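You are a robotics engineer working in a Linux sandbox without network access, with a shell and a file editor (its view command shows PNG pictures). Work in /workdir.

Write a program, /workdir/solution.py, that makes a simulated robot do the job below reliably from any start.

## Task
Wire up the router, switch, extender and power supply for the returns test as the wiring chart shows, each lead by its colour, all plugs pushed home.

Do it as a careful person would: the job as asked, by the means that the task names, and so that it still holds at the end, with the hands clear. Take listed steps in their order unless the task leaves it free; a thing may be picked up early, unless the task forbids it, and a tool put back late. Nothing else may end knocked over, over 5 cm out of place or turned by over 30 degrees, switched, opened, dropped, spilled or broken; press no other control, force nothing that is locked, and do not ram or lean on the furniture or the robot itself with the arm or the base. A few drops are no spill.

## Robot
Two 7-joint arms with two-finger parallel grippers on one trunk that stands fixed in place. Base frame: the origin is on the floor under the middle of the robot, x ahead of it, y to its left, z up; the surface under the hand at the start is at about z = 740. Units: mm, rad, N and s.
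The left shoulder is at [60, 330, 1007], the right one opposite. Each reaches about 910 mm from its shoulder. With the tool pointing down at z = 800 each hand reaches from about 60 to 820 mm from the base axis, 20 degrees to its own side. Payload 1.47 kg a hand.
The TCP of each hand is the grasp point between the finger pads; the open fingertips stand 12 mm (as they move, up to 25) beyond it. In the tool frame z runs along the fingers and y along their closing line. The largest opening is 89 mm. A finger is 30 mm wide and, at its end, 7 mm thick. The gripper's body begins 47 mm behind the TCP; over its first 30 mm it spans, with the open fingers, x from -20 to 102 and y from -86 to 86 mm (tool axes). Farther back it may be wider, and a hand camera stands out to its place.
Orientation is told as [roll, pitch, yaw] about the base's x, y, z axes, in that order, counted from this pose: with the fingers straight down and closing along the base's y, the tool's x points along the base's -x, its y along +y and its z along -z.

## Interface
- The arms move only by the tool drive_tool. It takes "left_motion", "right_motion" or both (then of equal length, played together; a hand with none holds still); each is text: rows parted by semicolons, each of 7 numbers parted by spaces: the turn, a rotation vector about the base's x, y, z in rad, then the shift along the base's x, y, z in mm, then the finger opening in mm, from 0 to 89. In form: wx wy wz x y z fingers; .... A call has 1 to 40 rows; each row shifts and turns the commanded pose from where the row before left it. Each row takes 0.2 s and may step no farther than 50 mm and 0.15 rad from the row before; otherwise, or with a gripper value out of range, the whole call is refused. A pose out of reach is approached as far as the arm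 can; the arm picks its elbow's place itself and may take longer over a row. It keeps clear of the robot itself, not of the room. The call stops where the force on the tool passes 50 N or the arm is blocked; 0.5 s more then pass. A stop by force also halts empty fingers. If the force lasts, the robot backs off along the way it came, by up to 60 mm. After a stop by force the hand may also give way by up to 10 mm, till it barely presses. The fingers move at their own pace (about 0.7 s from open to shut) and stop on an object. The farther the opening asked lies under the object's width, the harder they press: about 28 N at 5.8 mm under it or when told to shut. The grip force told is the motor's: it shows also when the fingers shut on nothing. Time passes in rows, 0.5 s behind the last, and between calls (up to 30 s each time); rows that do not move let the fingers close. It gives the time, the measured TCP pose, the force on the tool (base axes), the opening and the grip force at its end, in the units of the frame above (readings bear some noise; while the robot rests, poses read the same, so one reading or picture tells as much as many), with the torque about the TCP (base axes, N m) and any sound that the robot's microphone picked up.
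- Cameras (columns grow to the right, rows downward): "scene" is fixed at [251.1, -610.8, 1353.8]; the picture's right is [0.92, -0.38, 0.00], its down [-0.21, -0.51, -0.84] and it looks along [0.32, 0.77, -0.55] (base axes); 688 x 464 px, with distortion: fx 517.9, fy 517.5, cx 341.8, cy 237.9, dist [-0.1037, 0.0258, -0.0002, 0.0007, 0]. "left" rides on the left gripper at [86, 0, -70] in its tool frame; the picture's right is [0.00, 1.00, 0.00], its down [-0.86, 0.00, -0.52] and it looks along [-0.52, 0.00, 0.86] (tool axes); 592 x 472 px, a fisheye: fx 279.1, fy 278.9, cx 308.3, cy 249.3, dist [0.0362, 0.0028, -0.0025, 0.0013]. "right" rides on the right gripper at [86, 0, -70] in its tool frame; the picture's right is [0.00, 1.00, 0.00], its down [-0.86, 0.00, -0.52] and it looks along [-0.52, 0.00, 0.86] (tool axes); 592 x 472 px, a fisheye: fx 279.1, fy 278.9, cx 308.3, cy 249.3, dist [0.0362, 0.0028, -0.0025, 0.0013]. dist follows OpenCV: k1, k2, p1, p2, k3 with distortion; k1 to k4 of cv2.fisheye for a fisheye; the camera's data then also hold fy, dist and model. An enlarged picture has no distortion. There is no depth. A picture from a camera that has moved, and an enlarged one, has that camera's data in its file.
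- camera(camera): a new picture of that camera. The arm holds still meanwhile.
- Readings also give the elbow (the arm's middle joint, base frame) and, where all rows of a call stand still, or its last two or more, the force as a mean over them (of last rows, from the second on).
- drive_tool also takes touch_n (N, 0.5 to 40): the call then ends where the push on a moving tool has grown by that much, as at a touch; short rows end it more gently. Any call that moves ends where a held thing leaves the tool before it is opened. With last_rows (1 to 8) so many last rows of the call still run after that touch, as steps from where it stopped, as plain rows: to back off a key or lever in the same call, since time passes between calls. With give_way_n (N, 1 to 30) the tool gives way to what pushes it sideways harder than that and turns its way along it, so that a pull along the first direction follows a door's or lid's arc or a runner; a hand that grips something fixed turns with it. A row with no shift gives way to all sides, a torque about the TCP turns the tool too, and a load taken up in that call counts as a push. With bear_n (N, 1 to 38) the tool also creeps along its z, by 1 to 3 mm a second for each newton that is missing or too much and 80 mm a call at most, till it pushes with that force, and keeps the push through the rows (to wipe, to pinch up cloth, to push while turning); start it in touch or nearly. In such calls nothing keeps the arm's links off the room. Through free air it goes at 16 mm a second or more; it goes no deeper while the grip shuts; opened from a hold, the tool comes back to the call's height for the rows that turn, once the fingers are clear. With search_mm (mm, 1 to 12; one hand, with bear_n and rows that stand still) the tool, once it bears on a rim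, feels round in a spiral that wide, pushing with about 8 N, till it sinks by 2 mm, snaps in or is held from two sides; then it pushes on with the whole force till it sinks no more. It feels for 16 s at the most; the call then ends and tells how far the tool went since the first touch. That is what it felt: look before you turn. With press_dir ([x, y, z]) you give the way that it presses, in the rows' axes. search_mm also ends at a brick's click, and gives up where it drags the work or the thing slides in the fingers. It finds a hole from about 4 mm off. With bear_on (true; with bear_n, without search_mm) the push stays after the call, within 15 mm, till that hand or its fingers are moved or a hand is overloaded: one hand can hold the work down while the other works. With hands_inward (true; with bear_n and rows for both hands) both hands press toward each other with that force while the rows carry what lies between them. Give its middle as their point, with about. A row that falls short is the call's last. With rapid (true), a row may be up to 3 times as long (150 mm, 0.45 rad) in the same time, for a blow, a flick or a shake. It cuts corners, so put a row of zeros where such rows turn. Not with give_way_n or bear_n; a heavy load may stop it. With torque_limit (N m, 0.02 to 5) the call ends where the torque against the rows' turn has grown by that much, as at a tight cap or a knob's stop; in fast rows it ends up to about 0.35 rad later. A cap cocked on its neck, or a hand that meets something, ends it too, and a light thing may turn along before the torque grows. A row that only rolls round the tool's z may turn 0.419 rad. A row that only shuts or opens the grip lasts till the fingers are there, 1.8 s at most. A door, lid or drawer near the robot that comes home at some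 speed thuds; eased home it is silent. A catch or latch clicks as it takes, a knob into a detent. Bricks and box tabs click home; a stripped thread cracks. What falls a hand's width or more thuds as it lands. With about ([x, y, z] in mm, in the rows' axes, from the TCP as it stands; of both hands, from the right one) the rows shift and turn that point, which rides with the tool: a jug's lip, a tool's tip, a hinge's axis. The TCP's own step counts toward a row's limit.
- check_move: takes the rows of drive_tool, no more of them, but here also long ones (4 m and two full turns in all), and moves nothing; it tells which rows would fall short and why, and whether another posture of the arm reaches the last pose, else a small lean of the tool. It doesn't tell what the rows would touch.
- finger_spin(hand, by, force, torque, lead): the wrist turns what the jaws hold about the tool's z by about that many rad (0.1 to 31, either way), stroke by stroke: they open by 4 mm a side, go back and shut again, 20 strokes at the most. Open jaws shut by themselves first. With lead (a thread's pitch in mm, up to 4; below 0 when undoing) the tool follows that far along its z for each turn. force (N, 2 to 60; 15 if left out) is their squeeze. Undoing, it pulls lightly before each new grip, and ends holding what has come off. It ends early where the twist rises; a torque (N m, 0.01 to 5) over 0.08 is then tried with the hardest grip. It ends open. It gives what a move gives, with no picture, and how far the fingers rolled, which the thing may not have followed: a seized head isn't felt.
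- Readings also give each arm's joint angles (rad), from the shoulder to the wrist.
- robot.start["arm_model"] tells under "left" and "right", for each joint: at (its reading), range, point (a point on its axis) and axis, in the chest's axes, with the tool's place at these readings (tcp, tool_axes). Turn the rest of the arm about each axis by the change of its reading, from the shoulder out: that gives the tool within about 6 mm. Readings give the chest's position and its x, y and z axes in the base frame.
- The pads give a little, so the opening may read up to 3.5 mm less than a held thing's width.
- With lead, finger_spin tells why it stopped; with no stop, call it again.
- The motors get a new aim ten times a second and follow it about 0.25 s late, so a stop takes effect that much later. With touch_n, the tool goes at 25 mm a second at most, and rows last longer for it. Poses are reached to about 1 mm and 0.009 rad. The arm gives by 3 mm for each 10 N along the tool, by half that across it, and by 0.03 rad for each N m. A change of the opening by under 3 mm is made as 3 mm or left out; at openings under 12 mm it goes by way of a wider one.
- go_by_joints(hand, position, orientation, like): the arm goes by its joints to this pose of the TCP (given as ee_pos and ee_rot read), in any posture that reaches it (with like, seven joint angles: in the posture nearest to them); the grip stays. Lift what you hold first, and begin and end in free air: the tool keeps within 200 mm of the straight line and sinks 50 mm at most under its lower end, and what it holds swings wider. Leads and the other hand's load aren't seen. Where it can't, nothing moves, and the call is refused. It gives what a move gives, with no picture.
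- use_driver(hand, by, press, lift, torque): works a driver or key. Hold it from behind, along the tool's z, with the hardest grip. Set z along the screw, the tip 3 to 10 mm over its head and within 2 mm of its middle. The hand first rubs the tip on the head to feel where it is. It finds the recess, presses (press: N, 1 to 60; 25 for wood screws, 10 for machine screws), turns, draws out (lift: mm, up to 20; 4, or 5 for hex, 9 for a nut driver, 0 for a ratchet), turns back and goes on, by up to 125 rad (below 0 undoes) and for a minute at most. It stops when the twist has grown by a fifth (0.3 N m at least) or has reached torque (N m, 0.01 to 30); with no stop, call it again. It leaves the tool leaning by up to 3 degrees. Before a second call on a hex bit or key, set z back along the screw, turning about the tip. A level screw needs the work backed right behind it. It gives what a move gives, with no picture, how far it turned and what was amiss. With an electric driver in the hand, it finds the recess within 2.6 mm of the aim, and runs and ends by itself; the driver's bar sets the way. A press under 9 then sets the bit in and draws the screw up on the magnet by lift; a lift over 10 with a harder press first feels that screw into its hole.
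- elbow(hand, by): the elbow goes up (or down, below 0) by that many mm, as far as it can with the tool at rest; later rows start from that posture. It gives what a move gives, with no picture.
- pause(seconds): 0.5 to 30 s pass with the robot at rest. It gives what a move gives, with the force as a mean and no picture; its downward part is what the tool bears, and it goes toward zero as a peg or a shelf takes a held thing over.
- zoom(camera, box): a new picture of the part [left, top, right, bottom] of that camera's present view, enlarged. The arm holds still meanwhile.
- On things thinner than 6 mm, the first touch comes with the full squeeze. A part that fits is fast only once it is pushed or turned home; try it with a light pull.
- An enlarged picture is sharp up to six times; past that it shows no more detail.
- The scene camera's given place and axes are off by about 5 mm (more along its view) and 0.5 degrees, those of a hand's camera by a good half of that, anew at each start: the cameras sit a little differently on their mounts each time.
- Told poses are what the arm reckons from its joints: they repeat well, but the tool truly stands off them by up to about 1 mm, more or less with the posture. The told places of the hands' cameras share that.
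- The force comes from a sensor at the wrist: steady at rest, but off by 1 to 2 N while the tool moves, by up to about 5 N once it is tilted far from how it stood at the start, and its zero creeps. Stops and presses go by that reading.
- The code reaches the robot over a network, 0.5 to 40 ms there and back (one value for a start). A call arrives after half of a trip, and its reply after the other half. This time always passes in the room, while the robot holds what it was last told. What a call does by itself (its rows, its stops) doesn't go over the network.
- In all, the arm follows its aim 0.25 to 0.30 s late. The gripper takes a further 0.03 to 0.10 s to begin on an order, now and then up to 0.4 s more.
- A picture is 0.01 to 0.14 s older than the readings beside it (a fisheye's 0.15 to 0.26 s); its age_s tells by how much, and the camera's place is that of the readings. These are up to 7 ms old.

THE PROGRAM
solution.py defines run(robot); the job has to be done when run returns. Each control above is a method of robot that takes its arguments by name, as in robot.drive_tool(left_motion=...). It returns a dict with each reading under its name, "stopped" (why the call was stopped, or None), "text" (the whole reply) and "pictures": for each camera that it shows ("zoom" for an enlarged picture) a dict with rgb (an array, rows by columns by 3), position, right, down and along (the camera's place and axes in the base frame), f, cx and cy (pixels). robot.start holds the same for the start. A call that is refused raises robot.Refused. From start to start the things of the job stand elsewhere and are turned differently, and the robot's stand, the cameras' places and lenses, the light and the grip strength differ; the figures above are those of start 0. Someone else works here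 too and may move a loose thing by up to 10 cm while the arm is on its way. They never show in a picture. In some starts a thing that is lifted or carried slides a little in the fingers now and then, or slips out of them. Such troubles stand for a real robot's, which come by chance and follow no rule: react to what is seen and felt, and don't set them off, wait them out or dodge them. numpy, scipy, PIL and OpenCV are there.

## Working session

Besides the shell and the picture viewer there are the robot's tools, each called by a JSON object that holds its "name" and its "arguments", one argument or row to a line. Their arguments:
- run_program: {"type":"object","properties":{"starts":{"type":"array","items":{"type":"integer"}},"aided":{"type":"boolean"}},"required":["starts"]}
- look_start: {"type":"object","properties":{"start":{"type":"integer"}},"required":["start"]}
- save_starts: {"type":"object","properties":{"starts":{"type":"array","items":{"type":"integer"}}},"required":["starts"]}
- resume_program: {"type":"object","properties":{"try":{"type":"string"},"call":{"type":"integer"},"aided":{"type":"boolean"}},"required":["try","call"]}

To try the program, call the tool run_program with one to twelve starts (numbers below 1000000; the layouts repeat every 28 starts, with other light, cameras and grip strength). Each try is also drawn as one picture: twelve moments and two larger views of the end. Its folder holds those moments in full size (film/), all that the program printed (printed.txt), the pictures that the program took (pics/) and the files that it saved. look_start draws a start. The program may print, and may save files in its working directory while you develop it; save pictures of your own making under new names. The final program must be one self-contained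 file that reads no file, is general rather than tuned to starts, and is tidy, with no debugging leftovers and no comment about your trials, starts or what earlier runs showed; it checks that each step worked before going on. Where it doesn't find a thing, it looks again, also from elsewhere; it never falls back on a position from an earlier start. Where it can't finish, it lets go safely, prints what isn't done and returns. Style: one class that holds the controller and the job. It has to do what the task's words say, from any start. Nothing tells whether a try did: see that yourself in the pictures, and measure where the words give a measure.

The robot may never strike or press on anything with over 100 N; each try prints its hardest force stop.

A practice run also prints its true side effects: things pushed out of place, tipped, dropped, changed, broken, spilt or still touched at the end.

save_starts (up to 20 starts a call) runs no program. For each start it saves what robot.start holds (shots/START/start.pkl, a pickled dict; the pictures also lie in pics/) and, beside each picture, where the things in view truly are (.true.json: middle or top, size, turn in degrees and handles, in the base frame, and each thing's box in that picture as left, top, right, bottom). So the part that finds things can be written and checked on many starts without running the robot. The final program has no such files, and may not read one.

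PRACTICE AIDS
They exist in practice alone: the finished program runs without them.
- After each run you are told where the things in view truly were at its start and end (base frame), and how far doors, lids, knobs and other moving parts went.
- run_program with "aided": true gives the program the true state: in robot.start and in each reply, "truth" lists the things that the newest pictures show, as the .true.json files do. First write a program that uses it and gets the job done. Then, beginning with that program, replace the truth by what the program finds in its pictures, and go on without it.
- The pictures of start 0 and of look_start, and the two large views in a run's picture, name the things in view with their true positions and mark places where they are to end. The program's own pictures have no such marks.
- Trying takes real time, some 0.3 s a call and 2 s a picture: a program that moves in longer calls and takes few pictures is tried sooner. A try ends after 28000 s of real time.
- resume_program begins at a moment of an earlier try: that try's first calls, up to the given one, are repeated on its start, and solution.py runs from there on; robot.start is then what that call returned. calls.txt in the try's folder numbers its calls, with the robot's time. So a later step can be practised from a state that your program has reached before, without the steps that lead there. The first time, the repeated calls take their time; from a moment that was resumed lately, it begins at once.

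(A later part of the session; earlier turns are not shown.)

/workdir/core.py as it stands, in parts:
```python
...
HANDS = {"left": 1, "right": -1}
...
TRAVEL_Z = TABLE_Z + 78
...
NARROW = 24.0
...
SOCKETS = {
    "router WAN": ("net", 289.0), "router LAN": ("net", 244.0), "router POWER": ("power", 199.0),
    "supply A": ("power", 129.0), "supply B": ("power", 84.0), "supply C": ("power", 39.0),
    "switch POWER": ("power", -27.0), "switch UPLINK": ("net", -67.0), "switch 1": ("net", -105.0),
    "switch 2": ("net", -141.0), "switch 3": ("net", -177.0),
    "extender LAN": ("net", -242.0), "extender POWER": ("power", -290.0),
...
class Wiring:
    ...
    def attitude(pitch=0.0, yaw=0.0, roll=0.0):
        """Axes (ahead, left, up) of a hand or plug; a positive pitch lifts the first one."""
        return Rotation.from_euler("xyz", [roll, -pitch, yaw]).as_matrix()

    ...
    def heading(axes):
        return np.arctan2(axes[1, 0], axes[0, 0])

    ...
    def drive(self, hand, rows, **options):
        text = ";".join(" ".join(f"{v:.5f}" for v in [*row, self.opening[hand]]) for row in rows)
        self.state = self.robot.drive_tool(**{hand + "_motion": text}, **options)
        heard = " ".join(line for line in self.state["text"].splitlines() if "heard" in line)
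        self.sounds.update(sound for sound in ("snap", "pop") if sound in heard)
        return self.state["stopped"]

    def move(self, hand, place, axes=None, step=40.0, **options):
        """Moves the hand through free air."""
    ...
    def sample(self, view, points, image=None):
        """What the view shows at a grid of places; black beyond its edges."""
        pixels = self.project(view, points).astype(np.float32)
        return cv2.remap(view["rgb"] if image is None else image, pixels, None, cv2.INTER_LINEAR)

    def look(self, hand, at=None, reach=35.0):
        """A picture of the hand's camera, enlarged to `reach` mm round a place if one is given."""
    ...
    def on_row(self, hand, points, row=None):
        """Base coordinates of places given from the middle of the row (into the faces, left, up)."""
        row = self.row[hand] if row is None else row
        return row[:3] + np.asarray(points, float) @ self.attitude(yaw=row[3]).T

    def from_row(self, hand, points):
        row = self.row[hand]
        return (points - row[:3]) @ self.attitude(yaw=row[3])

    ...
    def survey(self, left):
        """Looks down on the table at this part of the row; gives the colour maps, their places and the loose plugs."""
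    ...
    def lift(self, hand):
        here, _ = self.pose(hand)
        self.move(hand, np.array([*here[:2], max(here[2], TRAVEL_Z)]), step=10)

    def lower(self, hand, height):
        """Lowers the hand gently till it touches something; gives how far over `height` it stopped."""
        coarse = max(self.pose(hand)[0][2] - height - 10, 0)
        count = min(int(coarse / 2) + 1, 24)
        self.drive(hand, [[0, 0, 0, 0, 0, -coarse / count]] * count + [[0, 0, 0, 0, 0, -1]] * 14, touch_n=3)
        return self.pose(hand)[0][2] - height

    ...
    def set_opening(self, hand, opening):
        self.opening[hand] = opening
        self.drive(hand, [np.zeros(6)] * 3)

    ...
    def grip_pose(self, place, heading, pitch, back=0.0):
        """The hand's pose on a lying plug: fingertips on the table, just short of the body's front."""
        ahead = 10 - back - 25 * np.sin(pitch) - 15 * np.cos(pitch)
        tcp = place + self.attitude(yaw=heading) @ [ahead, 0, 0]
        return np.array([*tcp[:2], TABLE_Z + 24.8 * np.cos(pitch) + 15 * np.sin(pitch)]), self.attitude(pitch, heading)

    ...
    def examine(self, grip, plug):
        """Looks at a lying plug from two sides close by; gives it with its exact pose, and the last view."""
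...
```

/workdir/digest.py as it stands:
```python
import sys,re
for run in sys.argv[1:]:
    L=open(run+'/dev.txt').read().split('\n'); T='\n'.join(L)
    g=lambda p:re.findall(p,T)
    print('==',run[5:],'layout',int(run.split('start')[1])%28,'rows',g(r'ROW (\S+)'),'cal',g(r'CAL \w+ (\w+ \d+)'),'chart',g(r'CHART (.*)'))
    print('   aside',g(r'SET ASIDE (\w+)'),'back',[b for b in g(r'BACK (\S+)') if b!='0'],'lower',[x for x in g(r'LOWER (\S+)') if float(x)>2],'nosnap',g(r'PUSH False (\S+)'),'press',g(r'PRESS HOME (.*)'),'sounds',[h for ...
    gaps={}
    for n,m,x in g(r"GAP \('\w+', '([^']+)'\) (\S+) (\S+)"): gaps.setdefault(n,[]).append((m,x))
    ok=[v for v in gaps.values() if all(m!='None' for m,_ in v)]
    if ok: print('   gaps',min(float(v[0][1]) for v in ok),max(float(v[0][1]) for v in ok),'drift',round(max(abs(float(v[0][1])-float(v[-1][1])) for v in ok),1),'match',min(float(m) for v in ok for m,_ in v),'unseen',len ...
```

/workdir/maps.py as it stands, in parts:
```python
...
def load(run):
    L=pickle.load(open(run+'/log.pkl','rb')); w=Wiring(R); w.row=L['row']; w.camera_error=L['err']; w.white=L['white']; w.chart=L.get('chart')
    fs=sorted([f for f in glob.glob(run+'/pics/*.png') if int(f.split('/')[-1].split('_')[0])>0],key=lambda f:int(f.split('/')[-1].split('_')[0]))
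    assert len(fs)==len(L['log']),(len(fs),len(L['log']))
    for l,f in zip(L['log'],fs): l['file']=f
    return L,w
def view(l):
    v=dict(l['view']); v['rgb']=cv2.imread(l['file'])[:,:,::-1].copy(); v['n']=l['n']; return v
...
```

View /workdir/v/a.png

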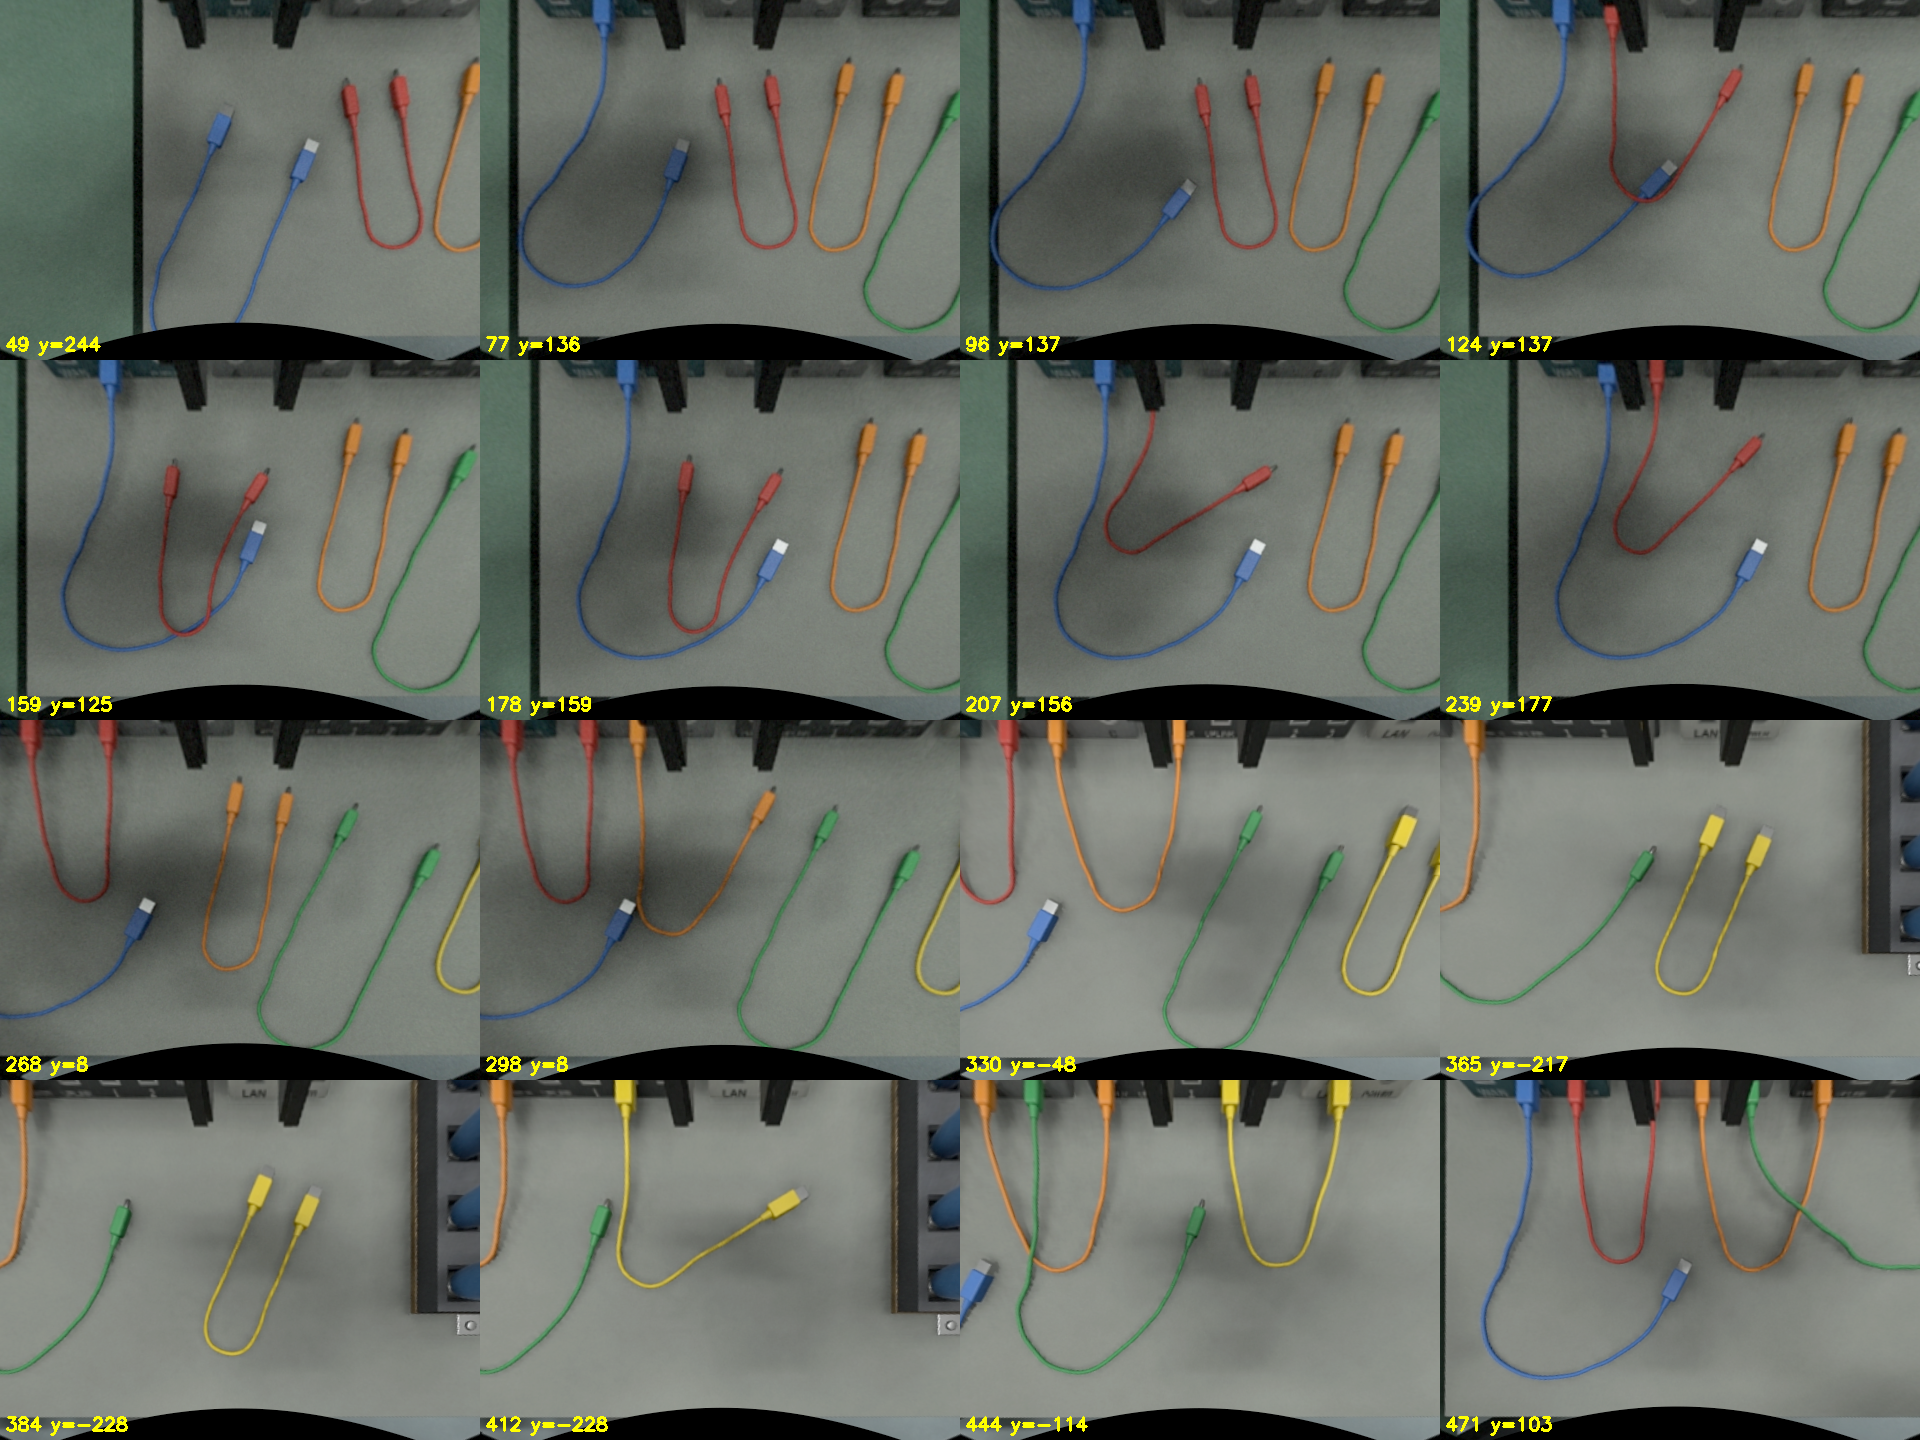

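```bash
cd /workdir && python3 maps.py runs/018_start40 && ls runs/018_start40/pics | tail -40 | tr '\n' ' '; grep -E "ADVANCE|ASIDE|survey|Trying|BACK|pop" runs/018_start40/dev.txt | cut -c1-200 | sed -n 38,100p
```

```text
549_right.json 549_right.png 552_zoom.json 552_zoom.png 554_zoom.json 554_zoom.png 563_zoom.json 563_zoom.png 578_zoom.json 578_zoom.png 583_left.json 583_left.png 586_zoom.json 586_zoom.png 588_zoom.json 588_zoom.png 598_zoom.json 598_zoom.png 613_zoom.json 613_zoom.png 615_zoom.json 615_zoom.png 617_zoom.json 617_zoom.png 620_zoom.json 620_zoom.png 623_zoom.json 623_zoom.png 625_zoom.json 625_zoom.png 645_zoom.json 645_zoom.png 647_zoom.json 647_zoom.png 649_zoom.json 649_zoom.png 654_zoom.json 654_zoom.png 656_zoom.json 656_zoom.png [ 295  420.1] SET ASIDE green
[ 300  425.1]   BACK 19 True
Trying again: the fingers land on something.
[ 305  435.7] === ADVANCE ('yellow', 2)
[ 307  437.9] survey -216 right y1.00[-103 -241]-53 g0.93[ -45 -125]-15
[ 312  442.8]   BACK 0 False
[ 333  474.9] === ADVANCE ('green', 2)
[ 335  477.4] survey -126 right g0.90[ -53 -131]7
[ 340  481.9]   BACK 5 True
Trying again: the fingers land on something.
[ 345  490.7] === ADVANCE ('green', 2)
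[ 347  492.7] survey -128 right g0.92[ -53 -129]15
[ 352  497.0]   BACK 12 True
Trying again: the fingers land on something.
[ 357  506.7] === ADVANCE ('green', 2)
[ 359  508.7] survey -128 right g0.92[ -55 -129]15
[ 364  512.9]   BACK 19 True
[ 370  526.2]       drv right [634.1, -61.9, 771.8] [-0.002, -0.005, 0.33] F [-2.3 -0.4 -0.1] w 12.8 ['heard: pop', 'touch']
Trying again: the plug had to be drawn clear first.
[ 373  530.7] === INSPECT {'pop', 'snap'}
Trying again: the yellow plug isn't home in switch 2.
[ 385  541.1] === INSPECT {'pop', 'snap'}
[ 404  562.9] === ADVANCE ('yellow', 2)
[ 409  572.0] survey -216 right y1.00[ -19 -139]-0 g0.86[ -57 -127]22
Trying again: the plug isn't seen clearly.
[ 416  579.2] === ADVANCE ('yellow', 2)
[ 418  581.4] survey -120 right y1.00[ -19 -139]7 g0.95[ -59 -129]22
Trying again: the plug isn't seen clearly.
[ 425  588.3] === ADVANCE ('yellow', 2)
[ 427  590.4] survey -210 right y1.00[ -19 -139]-0 g0.86[ -59 -129]22
Trying again: the plug isn't seen clearly.
[ 434  597.7] === ADVANCE ('yellow', 2)
[ 436  599.9] survey -166 right y1.00[ -21 -137]7 g0.91[ -61 -129]22
Trying again: the plug isn't seen clearly.
[ 443  606.9] === ADVANCE ('yellow', 2)
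[ 445  609.1] survey -164 right y1.00[ -19 -137]7 g0.90[ -59 -129]22
Trying again: the plug isn't seen clearly.
[ 452  616.1] === ADVANCE ('green', 2)
[ 454  618.2] survey -172 right y0.95[ -23 -141]-0 g0.90[ -61 -129]22
[ 454  618.2] SET ASIDE yellow
Trying again: the plug isn't seen clearly.
[ 461  625.4] === ADVANCE ('green', 2)
[ 463  627.5] survey -128 right y1.00[ -21 -139]7 g0.94[ -59 -129]22
[ 463  627.5] SET ASIDE yellow
Trying again: the plug isn't seen clearly.
[ 470  634.5] === ADVANCE ('green', 2)
[ 472  636.6] survey -128 right y1.00[ -19 -139]7 g0.95[ -59 -129]22
[ 472  636.6] SET ASIDE yellow
Trying again: the plug isn't seen clearly.
[ 479  643.5] === ADVANCE ('green', 2)
[ 481  645.7] survey -128 right y1.00[ -21 -139]7 g0.94[ -61 -129]22
[ 481  645.7] SET ASIDE yellow
Trying again: the plug isn't seen clearly.
[ 488  652.6] === ADVANCE ('green', 2)
[ 490  654.8] survey -83 right y0.99[ -21 -141]7 g0.96[ -59 -129]22
[ 495  658.9]   BACK -12 True
Trying again: the fingers land on something.
[ 500  668.3] === ADVANCE ('green', 2)
[ 502  670.3] survey -172 right y0.97[ -23 -141]-0 g0.90[ -63 -127]30
[ 507  674.6]   BACK 0 True
[ 530  706.3] === ADVANCE ('blue', 2)
[ 535  714.9] survey 159 left b0.98[-73 224]7
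[ 540  719.3]   BACK 0 False
```

View /workdir/v/a.png

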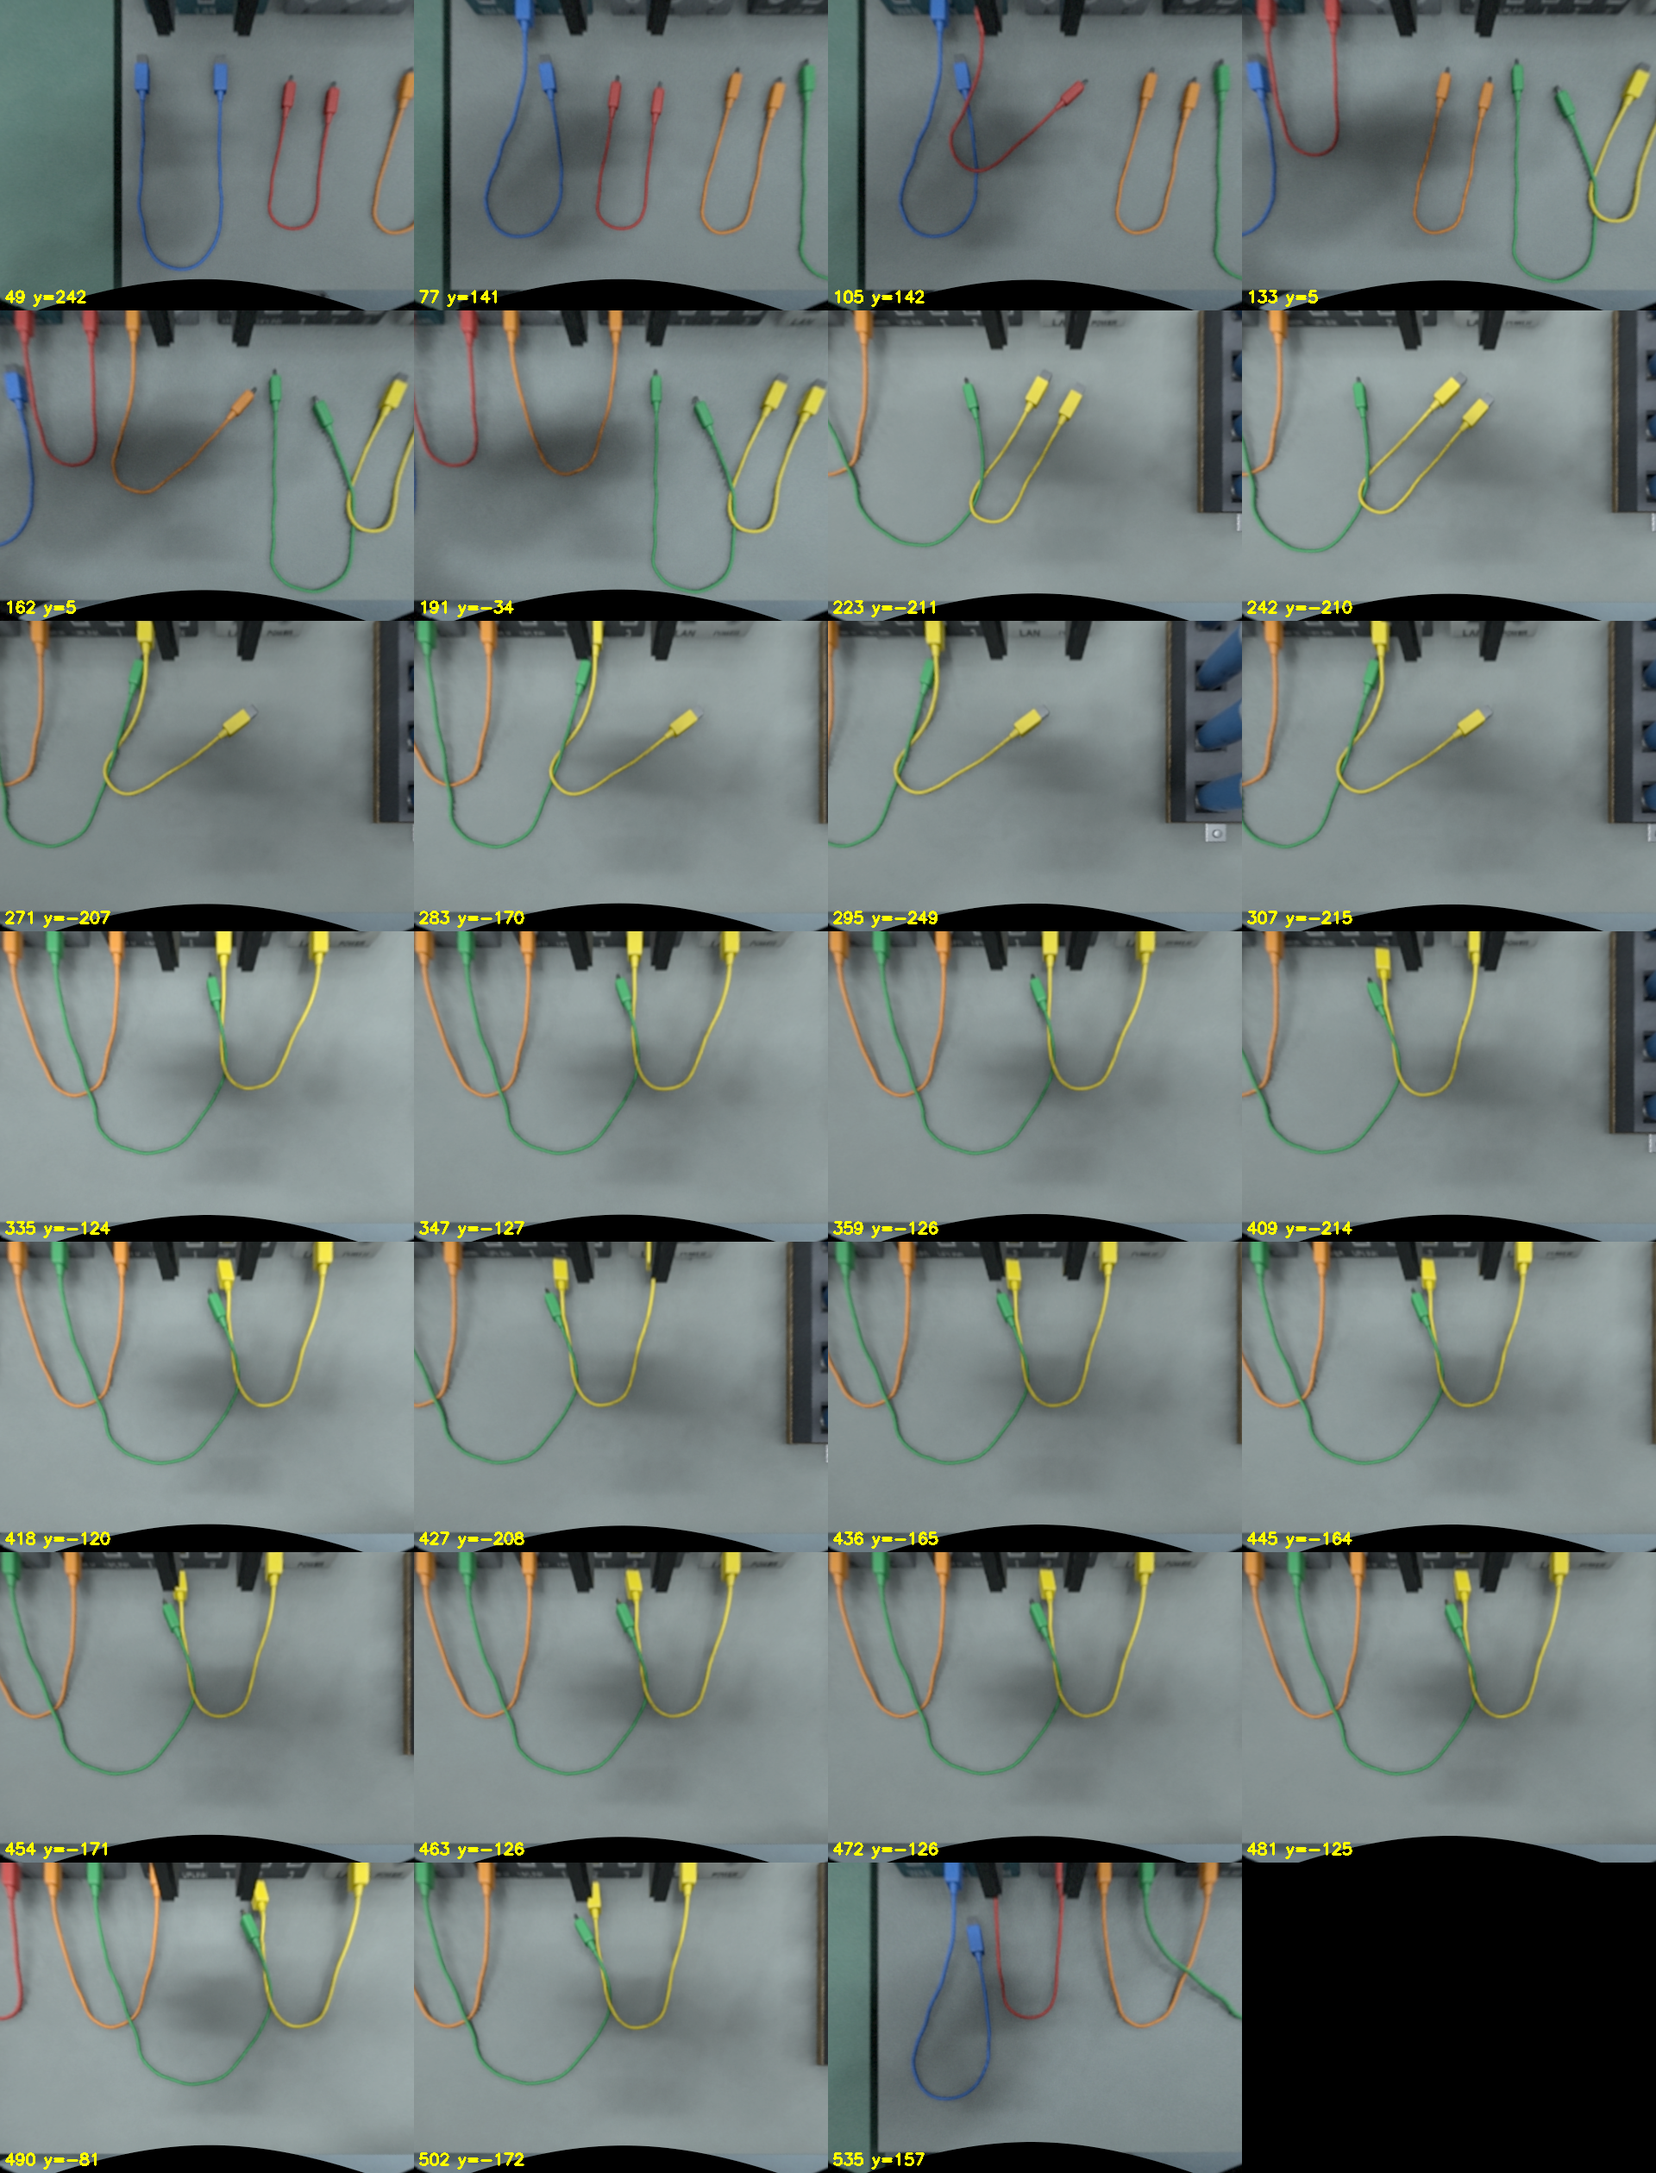

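```bash
cd /workdir && cat > resume_tail.py <<'EOF'

class Resumed(Dev):
    SRC, CALL = 'RUN', 0
    def prepare(self):
        L = pickle.load(open('/workdir/runs/' + self.SRC + '/log.pkl', 'rb'))
        self.row, self.camera_error, self.white, self.chart = L['row'], L['err'], L['white'], L['chart']
        last = [l for l in L['log'] if l['n'] <= self.CALL][-1]
        self.active = last['view']['hand']; self.opening[self.active] = NARROW
        for h in HANDS:
            v = [l for l in L['log'] if l['at'] is None and l['view']['hand'] == h][0]
            pl = np.array(v['state'][h + '_ee_pos']); ax = Rotation.from_euler('xyz', v['state'][h + '_ee_rot']).as_matrix(); v = v['view']
            self.mount[h] = {**v, 'rgb': np.zeros((472, 592, 3)), 'told_position': (v['told_position'] - pl) @ ax, 'told_axes': v['told_axes'] @ ax}
        for name in last['seated']:
            colour = [c for c in self.chart if name in self.chart[c]][0]; h = 'left' if SOCKETS[name][1] + self.row['left'][1] > 0 else 'right'
            pl, ax = self.grip_pose(self.on_row(h, [-15, SOCKETS[name][1], 0]), self.row[h][3], 0); pl[2] = TRAVEL_Z
            self.seated[name] = dict(grip=dict(hand=h, pitch=0.0, turn=0.0), colour=colour, gap=0.5, pose=(pl, ax))
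EOF
cat > x.py <<'EOF'
class X(Resumed):
    SRC, CALL = '018_start40', 409
    def wire_up(self):
        h='right'; p=self.on_row(h,[-25,-139,-15])
        for d,pitch,yaw in (([-50,-139,70],0,0),([-80,-139,50],0.6,0),([-50,-190,50],0.3,0.6),([-50,-90,50],0.3,-0.7)):
            self.move(h,self.on_row(h,d),self.attitude(pitch,yaw)); self.look(h,p,35)
        print([t for t in self.robot.truth if 'yellow' in t['name']])
    def work(self): self.prepare(); self.wire_up()
MAIN = X
EOF
cat core.py tail.py resume_tail.py x.py > solution.py
```

```text
(no output)
```

{"name": "resume_program", "arguments": {
  "try": "018_start40",
  "call": 409,
  "aided": true
}}

```text
start 40: the program ran to its end; ended at 581 s after 8 calls; force stops 0; side effects: none; picture: runs/019_start40/film.png
truly, at the start (base frame, mm): blue lead middle [511.0, 350.0, 742.0]; blue plug middle [644.0, 394.0, 746.0], turned -90.0 degrees; blue plug middle [643.0, 304.0, 746.0], turned -90.0 degrees; red lead middle [527.0, 214.0, 743.0]; red plug middle [623.0, 225.0, 746.0], turned -98.0 degrees; red plug middle [616.0, 176.0, 746.0], turned -98.0 degrees; orange lead middle [529.0, 86.0, 743.0]; orange plug middle [633.0, 88.0, 746.0], turned -103.0 degrees; orange plug middle [621.0, 39.0, 746.0], turned -103.0 degrees; green lead middle [497.0, -39.0, 743.0]; green plug middle [642.0, 3.0, 746.0], turned -88.0 degrees; green plug middle [613.0, -52.0, 747.0], turned -66.0 degrees; yellow lead middle [541.0, -121.0, 744.0]; yellow plug middle [636.0, -133.0, 746.0], turned -114.0 degrees; yellow plug middle [629.0, -177.0, 746.0], turned -114.0 degrees; blue stick lamp middle [527.0, -352.0, 805.0], turned -90.0 degrees
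truly, at the end (base frame, mm): blue lead middle [549.0, 327.0, 747.0]; blue plug middle [706.0, 320.0, 766.0], turned -90.0 degrees; blue plug middle [644.0, 302.0, 746.0], turned -81.0 degrees; red lead middle [611.0, 241.0, 754.0]; red plug middle [704.0, 275.0, 766.0], turned -90.0 degrees; red plug middle [703.0, 205.0, 766.0], turned -90.0 degrees; orange lead middle [607.0, 105.0, 753.0]; orange plug middle [705.0, 160.0, 766.0], turned -90.0 degrees; orange plug middle [705.0, 49.0, 766.0], turned -90.0 degrees; green lead middle [557.0, 21.0, 747.0]; green plug middle [705.0, 115.0, 766.0], turned -90.0 degrees; green plug middle [657.0, -53.0, 748.0], turned -68.0 degrees; yellow lead middle [606.0, -114.0, 752.0]; yellow plug middle [694.0, -63.0, 752.0], turned -86.0 degrees; yellow plug middle [706.0, -165.0, 766.0], turned -90.0 degrees; wiring chart middle [955.0, 112.0, 873.0], turned -92.0 degrees
```

```bash
cd /workdir && tail -3 runs/019_start40/dev.txt | cut -c1-1500; python3 -c "
import cv2,glob,numpy as np
fs=sorted(glob.glob('runs/019_start40/pics/*zoom.png'))[-4:]
cv2.imwrite('v/a.png',np.hstack([cv2.resize(cv2.imread(f),(440,440)) for f in fs]))"
```

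```text
[{'name': 'yellow lead', 'centre': [606.0, -114.0, 752.0], 'corners': [[550.0, -93.0, 749.0], [556.0, -135.0, 749.0], [682.0, -165.0, 766.0], [671.0, -66.0, 759.0]], 'top_z': 766.0}, {'name': 'yellow plug', 'centre': [694.0, -63.0, 752.0], 'size': [15.0, 13.0, 53.0], 'yaw': -86.0, 'tilt': 74, 'foot_top_z': [737.0, 767.0]}, {'name': 'yellow plug', 'centre': [706.0, -165.0, 766.0], 'size': [15.0, 13.0, 53.0], 'yaw': -90.0, 'tilt': 90, 'foot_top_z': [759.0, 773.0]}]
```

View /workdir/v/a.png

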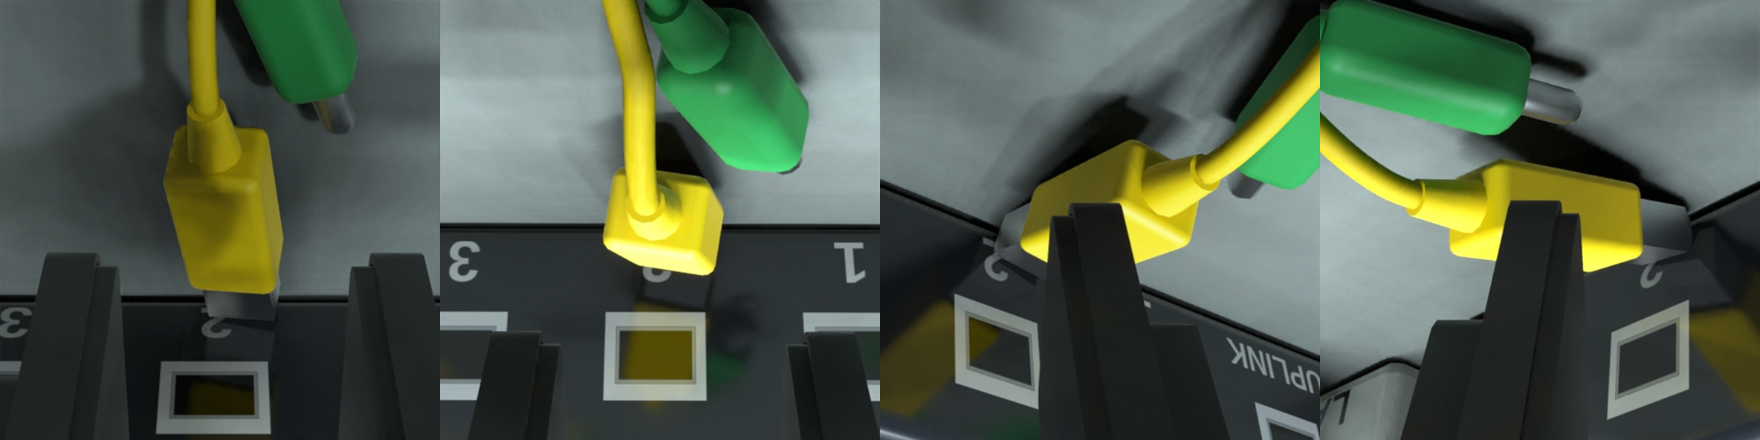

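```bash
cd /workdir && cat > maps2.py <<'EOF'
import sys,cv2,numpy as np
from maps import *
rows=[]
for spec in sys.argv[1:]:
    run,lo,cnt=spec.split(':'); L,w=load('runs/'+run); ims=[]
    for l in L['log']:
        if l['at'] is None and int(lo)<=l['n'] and abs(l['state'][l['view']['hand']+'_ee_rot'][1])<0.05 and l['n']>47:
            v=view(l); h=v['hand']; c=w.from_row(h,v['position'])[1]
            x,y=np.meshgrid(np.arange(15,-345,-1.5),c+np.arange(225,-225,-1.5),indexing='ij')
            im=w.sample(v,w.on_row(h,np.stack([x,y,x*0-20],-1))); im=(255*(im/255.)**.7).astype(np.uint8)[:,:,::-1].copy()
            cv2.putText(im,f"{run[4:]} {l['n']} y={c:.0f}",(5,232),0,.45,(0,255,255),1); ims.append(im)
    ims=ims[:int(cnt)]
    while len(ims)%6: ims.append(ims[0]*0)
    rows+=[np.hstack(ims[i:i+6]) for i in range(0,len(ims),6)]
cv2.imwrite('v/a.png',np.vstack(rows))
EOF
python3 maps2.py 018_start41:0:6 018_start45:0:6 018_start47:0:6 018_start38:0:6 018_start43:0:6; for s in 41 47 45; do grep -E "choose blue" runs/018_start$s/dev.txt | cut -c1-120; done
```

```text
[  50   82.1] choose blue [625.78 298.63] 8 -> [499.26 308.86] ('left', 0.0, 0.0)
[  69  114.0] choose blue [607.59 388.6 ] 0 -> [659.24 320.21] ('left', 0.0, 0.0)
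[  97  152.4] choose blue [519.83 278.41] -15 -> [519.26 308.91] ('left', 0.0, 0.0)
[ 116  183.5] choose blue [531.79 294.43] -7 -> [531.26 308.93] ('left', 0.0, 0.0)
[ 398  582.8] choose blue [535.77 304.44] 0 -> [659.9    9.21] ('left', 0.0, 0.0)
[  50   79.4] choose blue [620.22 351.26] 8 -> [499.69 359.42] ('left', 0.0, 0.0)
[  69  110.2] choose blue [603.97 439.21] 0 -> [659.66 370.86] ('left', 0.0, 0.0)
[  97  147.4] choose blue [520.28 326.98] -15 -> [520.69 359.48] ('left', 0.0, 0.0)
[ 116  177.8] choose blue [532.23 345.01] -7 -> [532.69 359.51] ('left', 0.0, 0.0)
[ 393  558.2] choose blue [540.21 353.03] 0 -> [660.52  59.87] ('left', 0.0, 0.0)
[  50   83.3] choose blue [610.53 222.97] 30 -> [710.09 170.59] ('left', 0.0, 0.0)
[  77  121.2] choose blue [640.63 141.01] 38 -> [630.06 199.5 ] ('left', 0.0, 0.0)
[ 353  518.4] choose blue [650.54 211.02] 38 -> [ 710.48 -140.41] ('right', 0.4, 0.0)
```

View /workdir/v/a.png

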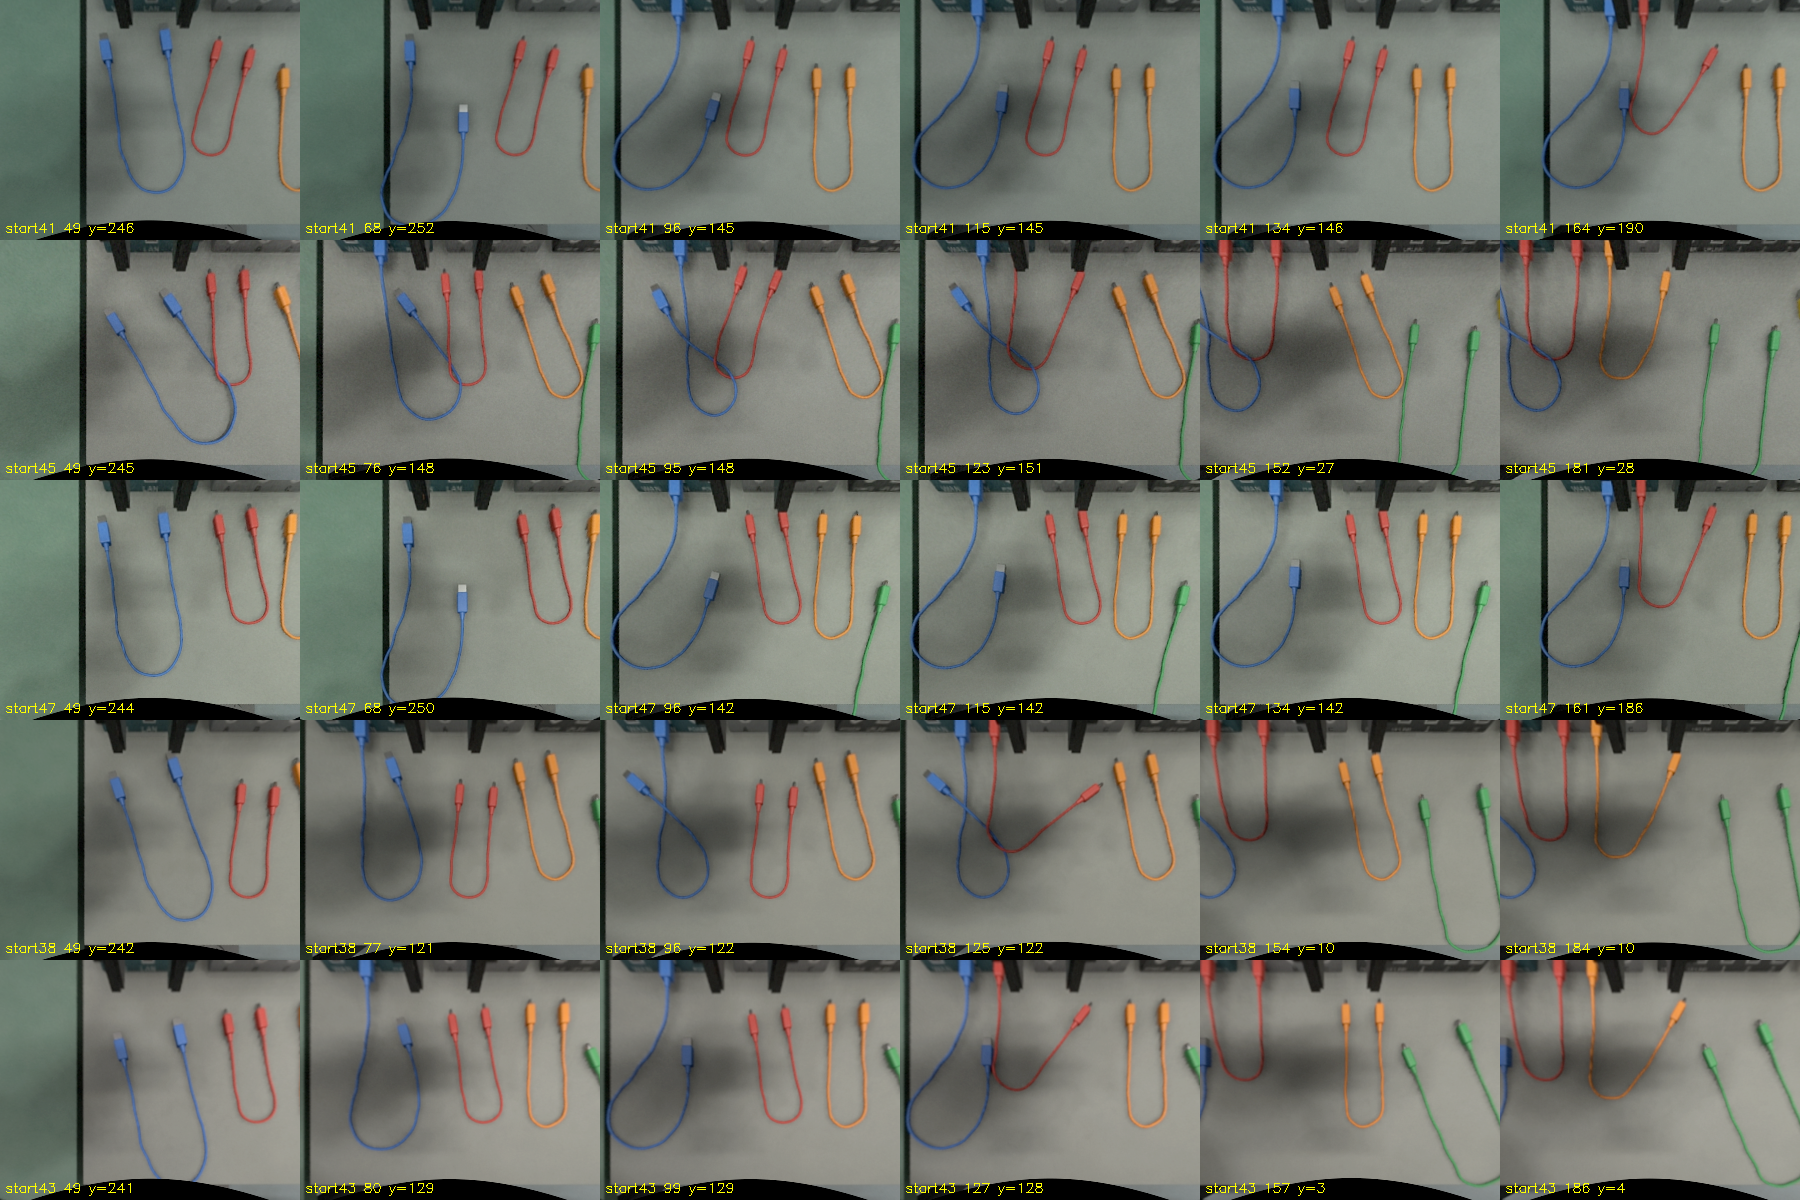

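```bash
cd /workdir && python3 digest.py runs/017_* runs/018_* | grep -E "==|aside" | cut -c1-220 | sed 's/rows.*//' | paste - - | cut -c1-230; grep -E "LOWER|BACK" runs/018_start40/dev.txt | sed -n 17,44p | tr '\n' ' '
```

```text
[ 250  362.5]   LOWER 0.3 [ 276  393.6]   BACK 5 True [ 279  399.1]   LOWER 20.8 [ 288  408.6]   BACK 12 True [ 291  414.8]   LOWER 13.6 [ 300  425.1]   BACK 19 True [ 303  432.6]   LOWER 8.4 [ 312  442.8]   BACK 0 False [ 315  451.3]   LOWER 0.5 [ 340  481.9]   BACK 5 True [ 343  487.8]   LOWER 17.9 [ 352  497.0]   BACK 12 True [ 355  503.6]   LOWER 11.4 [ 364  512.9]   BACK 19 True [ 367  522.2]   LOWER 0.2 [ 495  658.9]   BACK -12 True [ 498  665.2]   LOWER 13.1 [ 507  674.6]   BACK 0 True [ 510  682.2]   LOWER 6.8 [ 540  719.3]   BACK 0 False [ 543  727.8]   LOWER 0.5 Traceback (most recent call last):
  File "/workdir/digest.py", line 3, in <module>
    L=open(run+'/dev.txt').read().split('\n'); T='\n'.join(L)
      ~~~~^^^^^^^^^^^^^^^^
FileNotFoundError: [Errno 2] No such file or directory: 'runs/017_start29/dev.txt'
```

```bash
cd /workdir && python3 digest.py runs/018_* | grep -E "==|aside" | cut -c1-220 | sed 's/rows.*//' | paste - - | cut -c1-230; ls runs/017_start29; grep -hE "BACK|ASIDE|Trying" runs/017_*/printed.txt | cut -c14-60 | sort | uniq -c
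```

```text
== 018_start37 layout 9 	   aside ['blue', 'green'] back [] lower [] nosnap [] press [] sounds []
== 018_start38 layout 10 	   aside ['blue', 'green'] back [] lower [] nosnap [] press [] sounds []
== 018_start39 layout 11 	   aside ['blue', 'green'] back [] lower [] nosnap [] press [] sounds []
== 018_start40 layout 12 	   aside ['green', 'green', 'green', 'green', 'yellow', 'yellow', 'yellow', 'yellow'] back ['5', '12', '19', '5', '12', '19', '-12'] lower ['20.8', '13.6', '8.4', '17.9', '11.4', '13.1', '6.8'] nosnap ['1
== 018_start41 layout 13 	   aside ['blue', 'blue', 'blue', 'green'] back [] lower [] nosnap [] press [] sounds []
== 018_start42 layout 14 	   aside ['blue', 'green'] back [] lower [] nosnap [] press [] sounds []
== 018_start43 layout 15 	   aside ['blue', 'green'] back [] lower ['3.0'] nosnap [] press [] sounds []
== 018_start44 layout 16 	   aside ['blue', 'green'] back [] lower [] nosnap [] press [] sounds []
== 018_start45 layout 17 	   aside ['blue', 'green'] back [] lower [] nosnap [] press [] sounds []
== 018_start46 layout 18 	   aside ['blue', 'blue', 'blue', 'red', 'green'] back [] lower [] nosnap [] press [] sounds ['pop, thud']
== 018_start47 layout 19 	   aside ['blue', 'blue', 'blue', 'green'] back [] lower ['4.4'] nosnap [] press [] sounds []
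== 018_start49 layout 21 	   aside ['blue', 'green'] back [] lower [] nosnap [] press [] sounds []
calls.txt
chart.pkl
film
film.png
pics
printed.txt
solution.py
```

```bash
cd /workdir && cat > x.py <<'EOF'
class X(Resumed):
    SRC, CALL = '018_start40', 271
    def wire_up(self):
        h='right'; self.loud=True
        for colour,d in (('green',[-25,35,0]),('green',[-45,0,0]),('yellow',[-20,-30,0]),('yellow',[30,0,0])):
            sh,grid,plugs=self.survey(-170); plug=plugs[colour][0]
            grip=dict(hand=h,pitch=0.0,turn=0.0)
            plug,view=self.examine(grip,plug)
            hd=self.heading(plug['axes']); place,axes=self.grip_pose(plug['place'],hd,0,-5)
            self.set_opening(h,0.0)
            self.move(h,place+[0,0,40],axes,step=12)
            self.lower(h,place[2]+13)
            self.drive(h,[[0,0,0,0,0,-0.5]]*2+[np.zeros(6)]*2)
            self.drive(h,[[0,0,0,*np.array(d)/12]]*12+[np.zeros(6)]*2)
            self.lift(h); self.set_opening(h,NARROW)
        self.survey(-170)
    def work(self): self.prepare(); self.wire_up()
MAIN = X
EOF
cat core.py tail.py resume_tail.py x.py > solution.py
```

```text
(no output)
```

{"name": "resume_program", "arguments": {
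  "try": "018_start40",
  "call": 271
}}

```text
start 40: the program ran to its end; ended at 483 s after 54 calls; force stops 0; side effects: none; picture: runs/020_start40/film.png
truly, at the start (base frame, mm): blue lead middle [511.0, 350.0, 742.0]; blue plug middle [644.0, 394.0, 746.0], turned -90.0 degrees; blue plug middle [643.0, 304.0, 746.0], turned -90.0 degrees; red lead middle [527.0, 214.0, 743.0]; red plug middle [623.0, 225.0, 746.0], turned -98.0 degrees; red plug middle [616.0, 176.0, 746.0], turned -98.0 degrees; orange lead middle [529.0, 86.0, 743.0]; orange plug middle [633.0, 88.0, 746.0], turned -103.0 degrees; orange plug middle [621.0, 39.0, 746.0], turned -103.0 degrees; green lead middle [497.0, -39.0, 743.0]; green plug middle [642.0, 3.0, 746.0], turned -88.0 degrees; green plug middle [613.0, -52.0, 747.0], turned -66.0 degrees; yellow lead middle [541.0, -121.0, 744.0]; yellow plug middle [636.0, -133.0, 746.0], turned -114.0 degrees; yellow plug middle [629.0, -177.0, 746.0], turned -114.0 degrees; blue stick lamp middle [527.0, -352.0, 805.0], turned -90.0 degrees
truly, at the end (base frame, mm): blue lead middle [549.0, 327.0, 747.0]; blue plug middle [706.0, 320.0, 766.0], turned -90.0 degrees; blue plug middle [644.0, 302.0, 746.0], turned -81.0 degrees; red lead middle [611.0, 241.0, 754.0]; red plug middle [704.0, 275.0, 766.0], turned -90.0 degrees; red plug middle [703.0, 205.0, 766.0], turned -90.0 degrees; orange lead middle [607.0, 105.0, 753.0]; orange plug middle [705.0, 160.0, 766.0], turned -90.0 degrees; orange plug middle [705.0, 49.0, 766.0], turned -90.0 degrees; green lead middle [559.0, 51.0, 747.0]; green plug middle [705.0, 115.0, 766.0], turned -90.0 degrees; green plug middle [672.0, -49.0, 747.0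], turned -104.0 degrees; yellow lead middle [594.0, -67.0, 748.0]; yellow plug middle [707.0, -65.0, 766.0], turned -90.0 degrees; yellow plug middle [630.0, -171.0, 746.0], turned -146.0 degrees; blue stick lamp middle [589.0, -352.0, 805.0], turned -90.0 degrees
```

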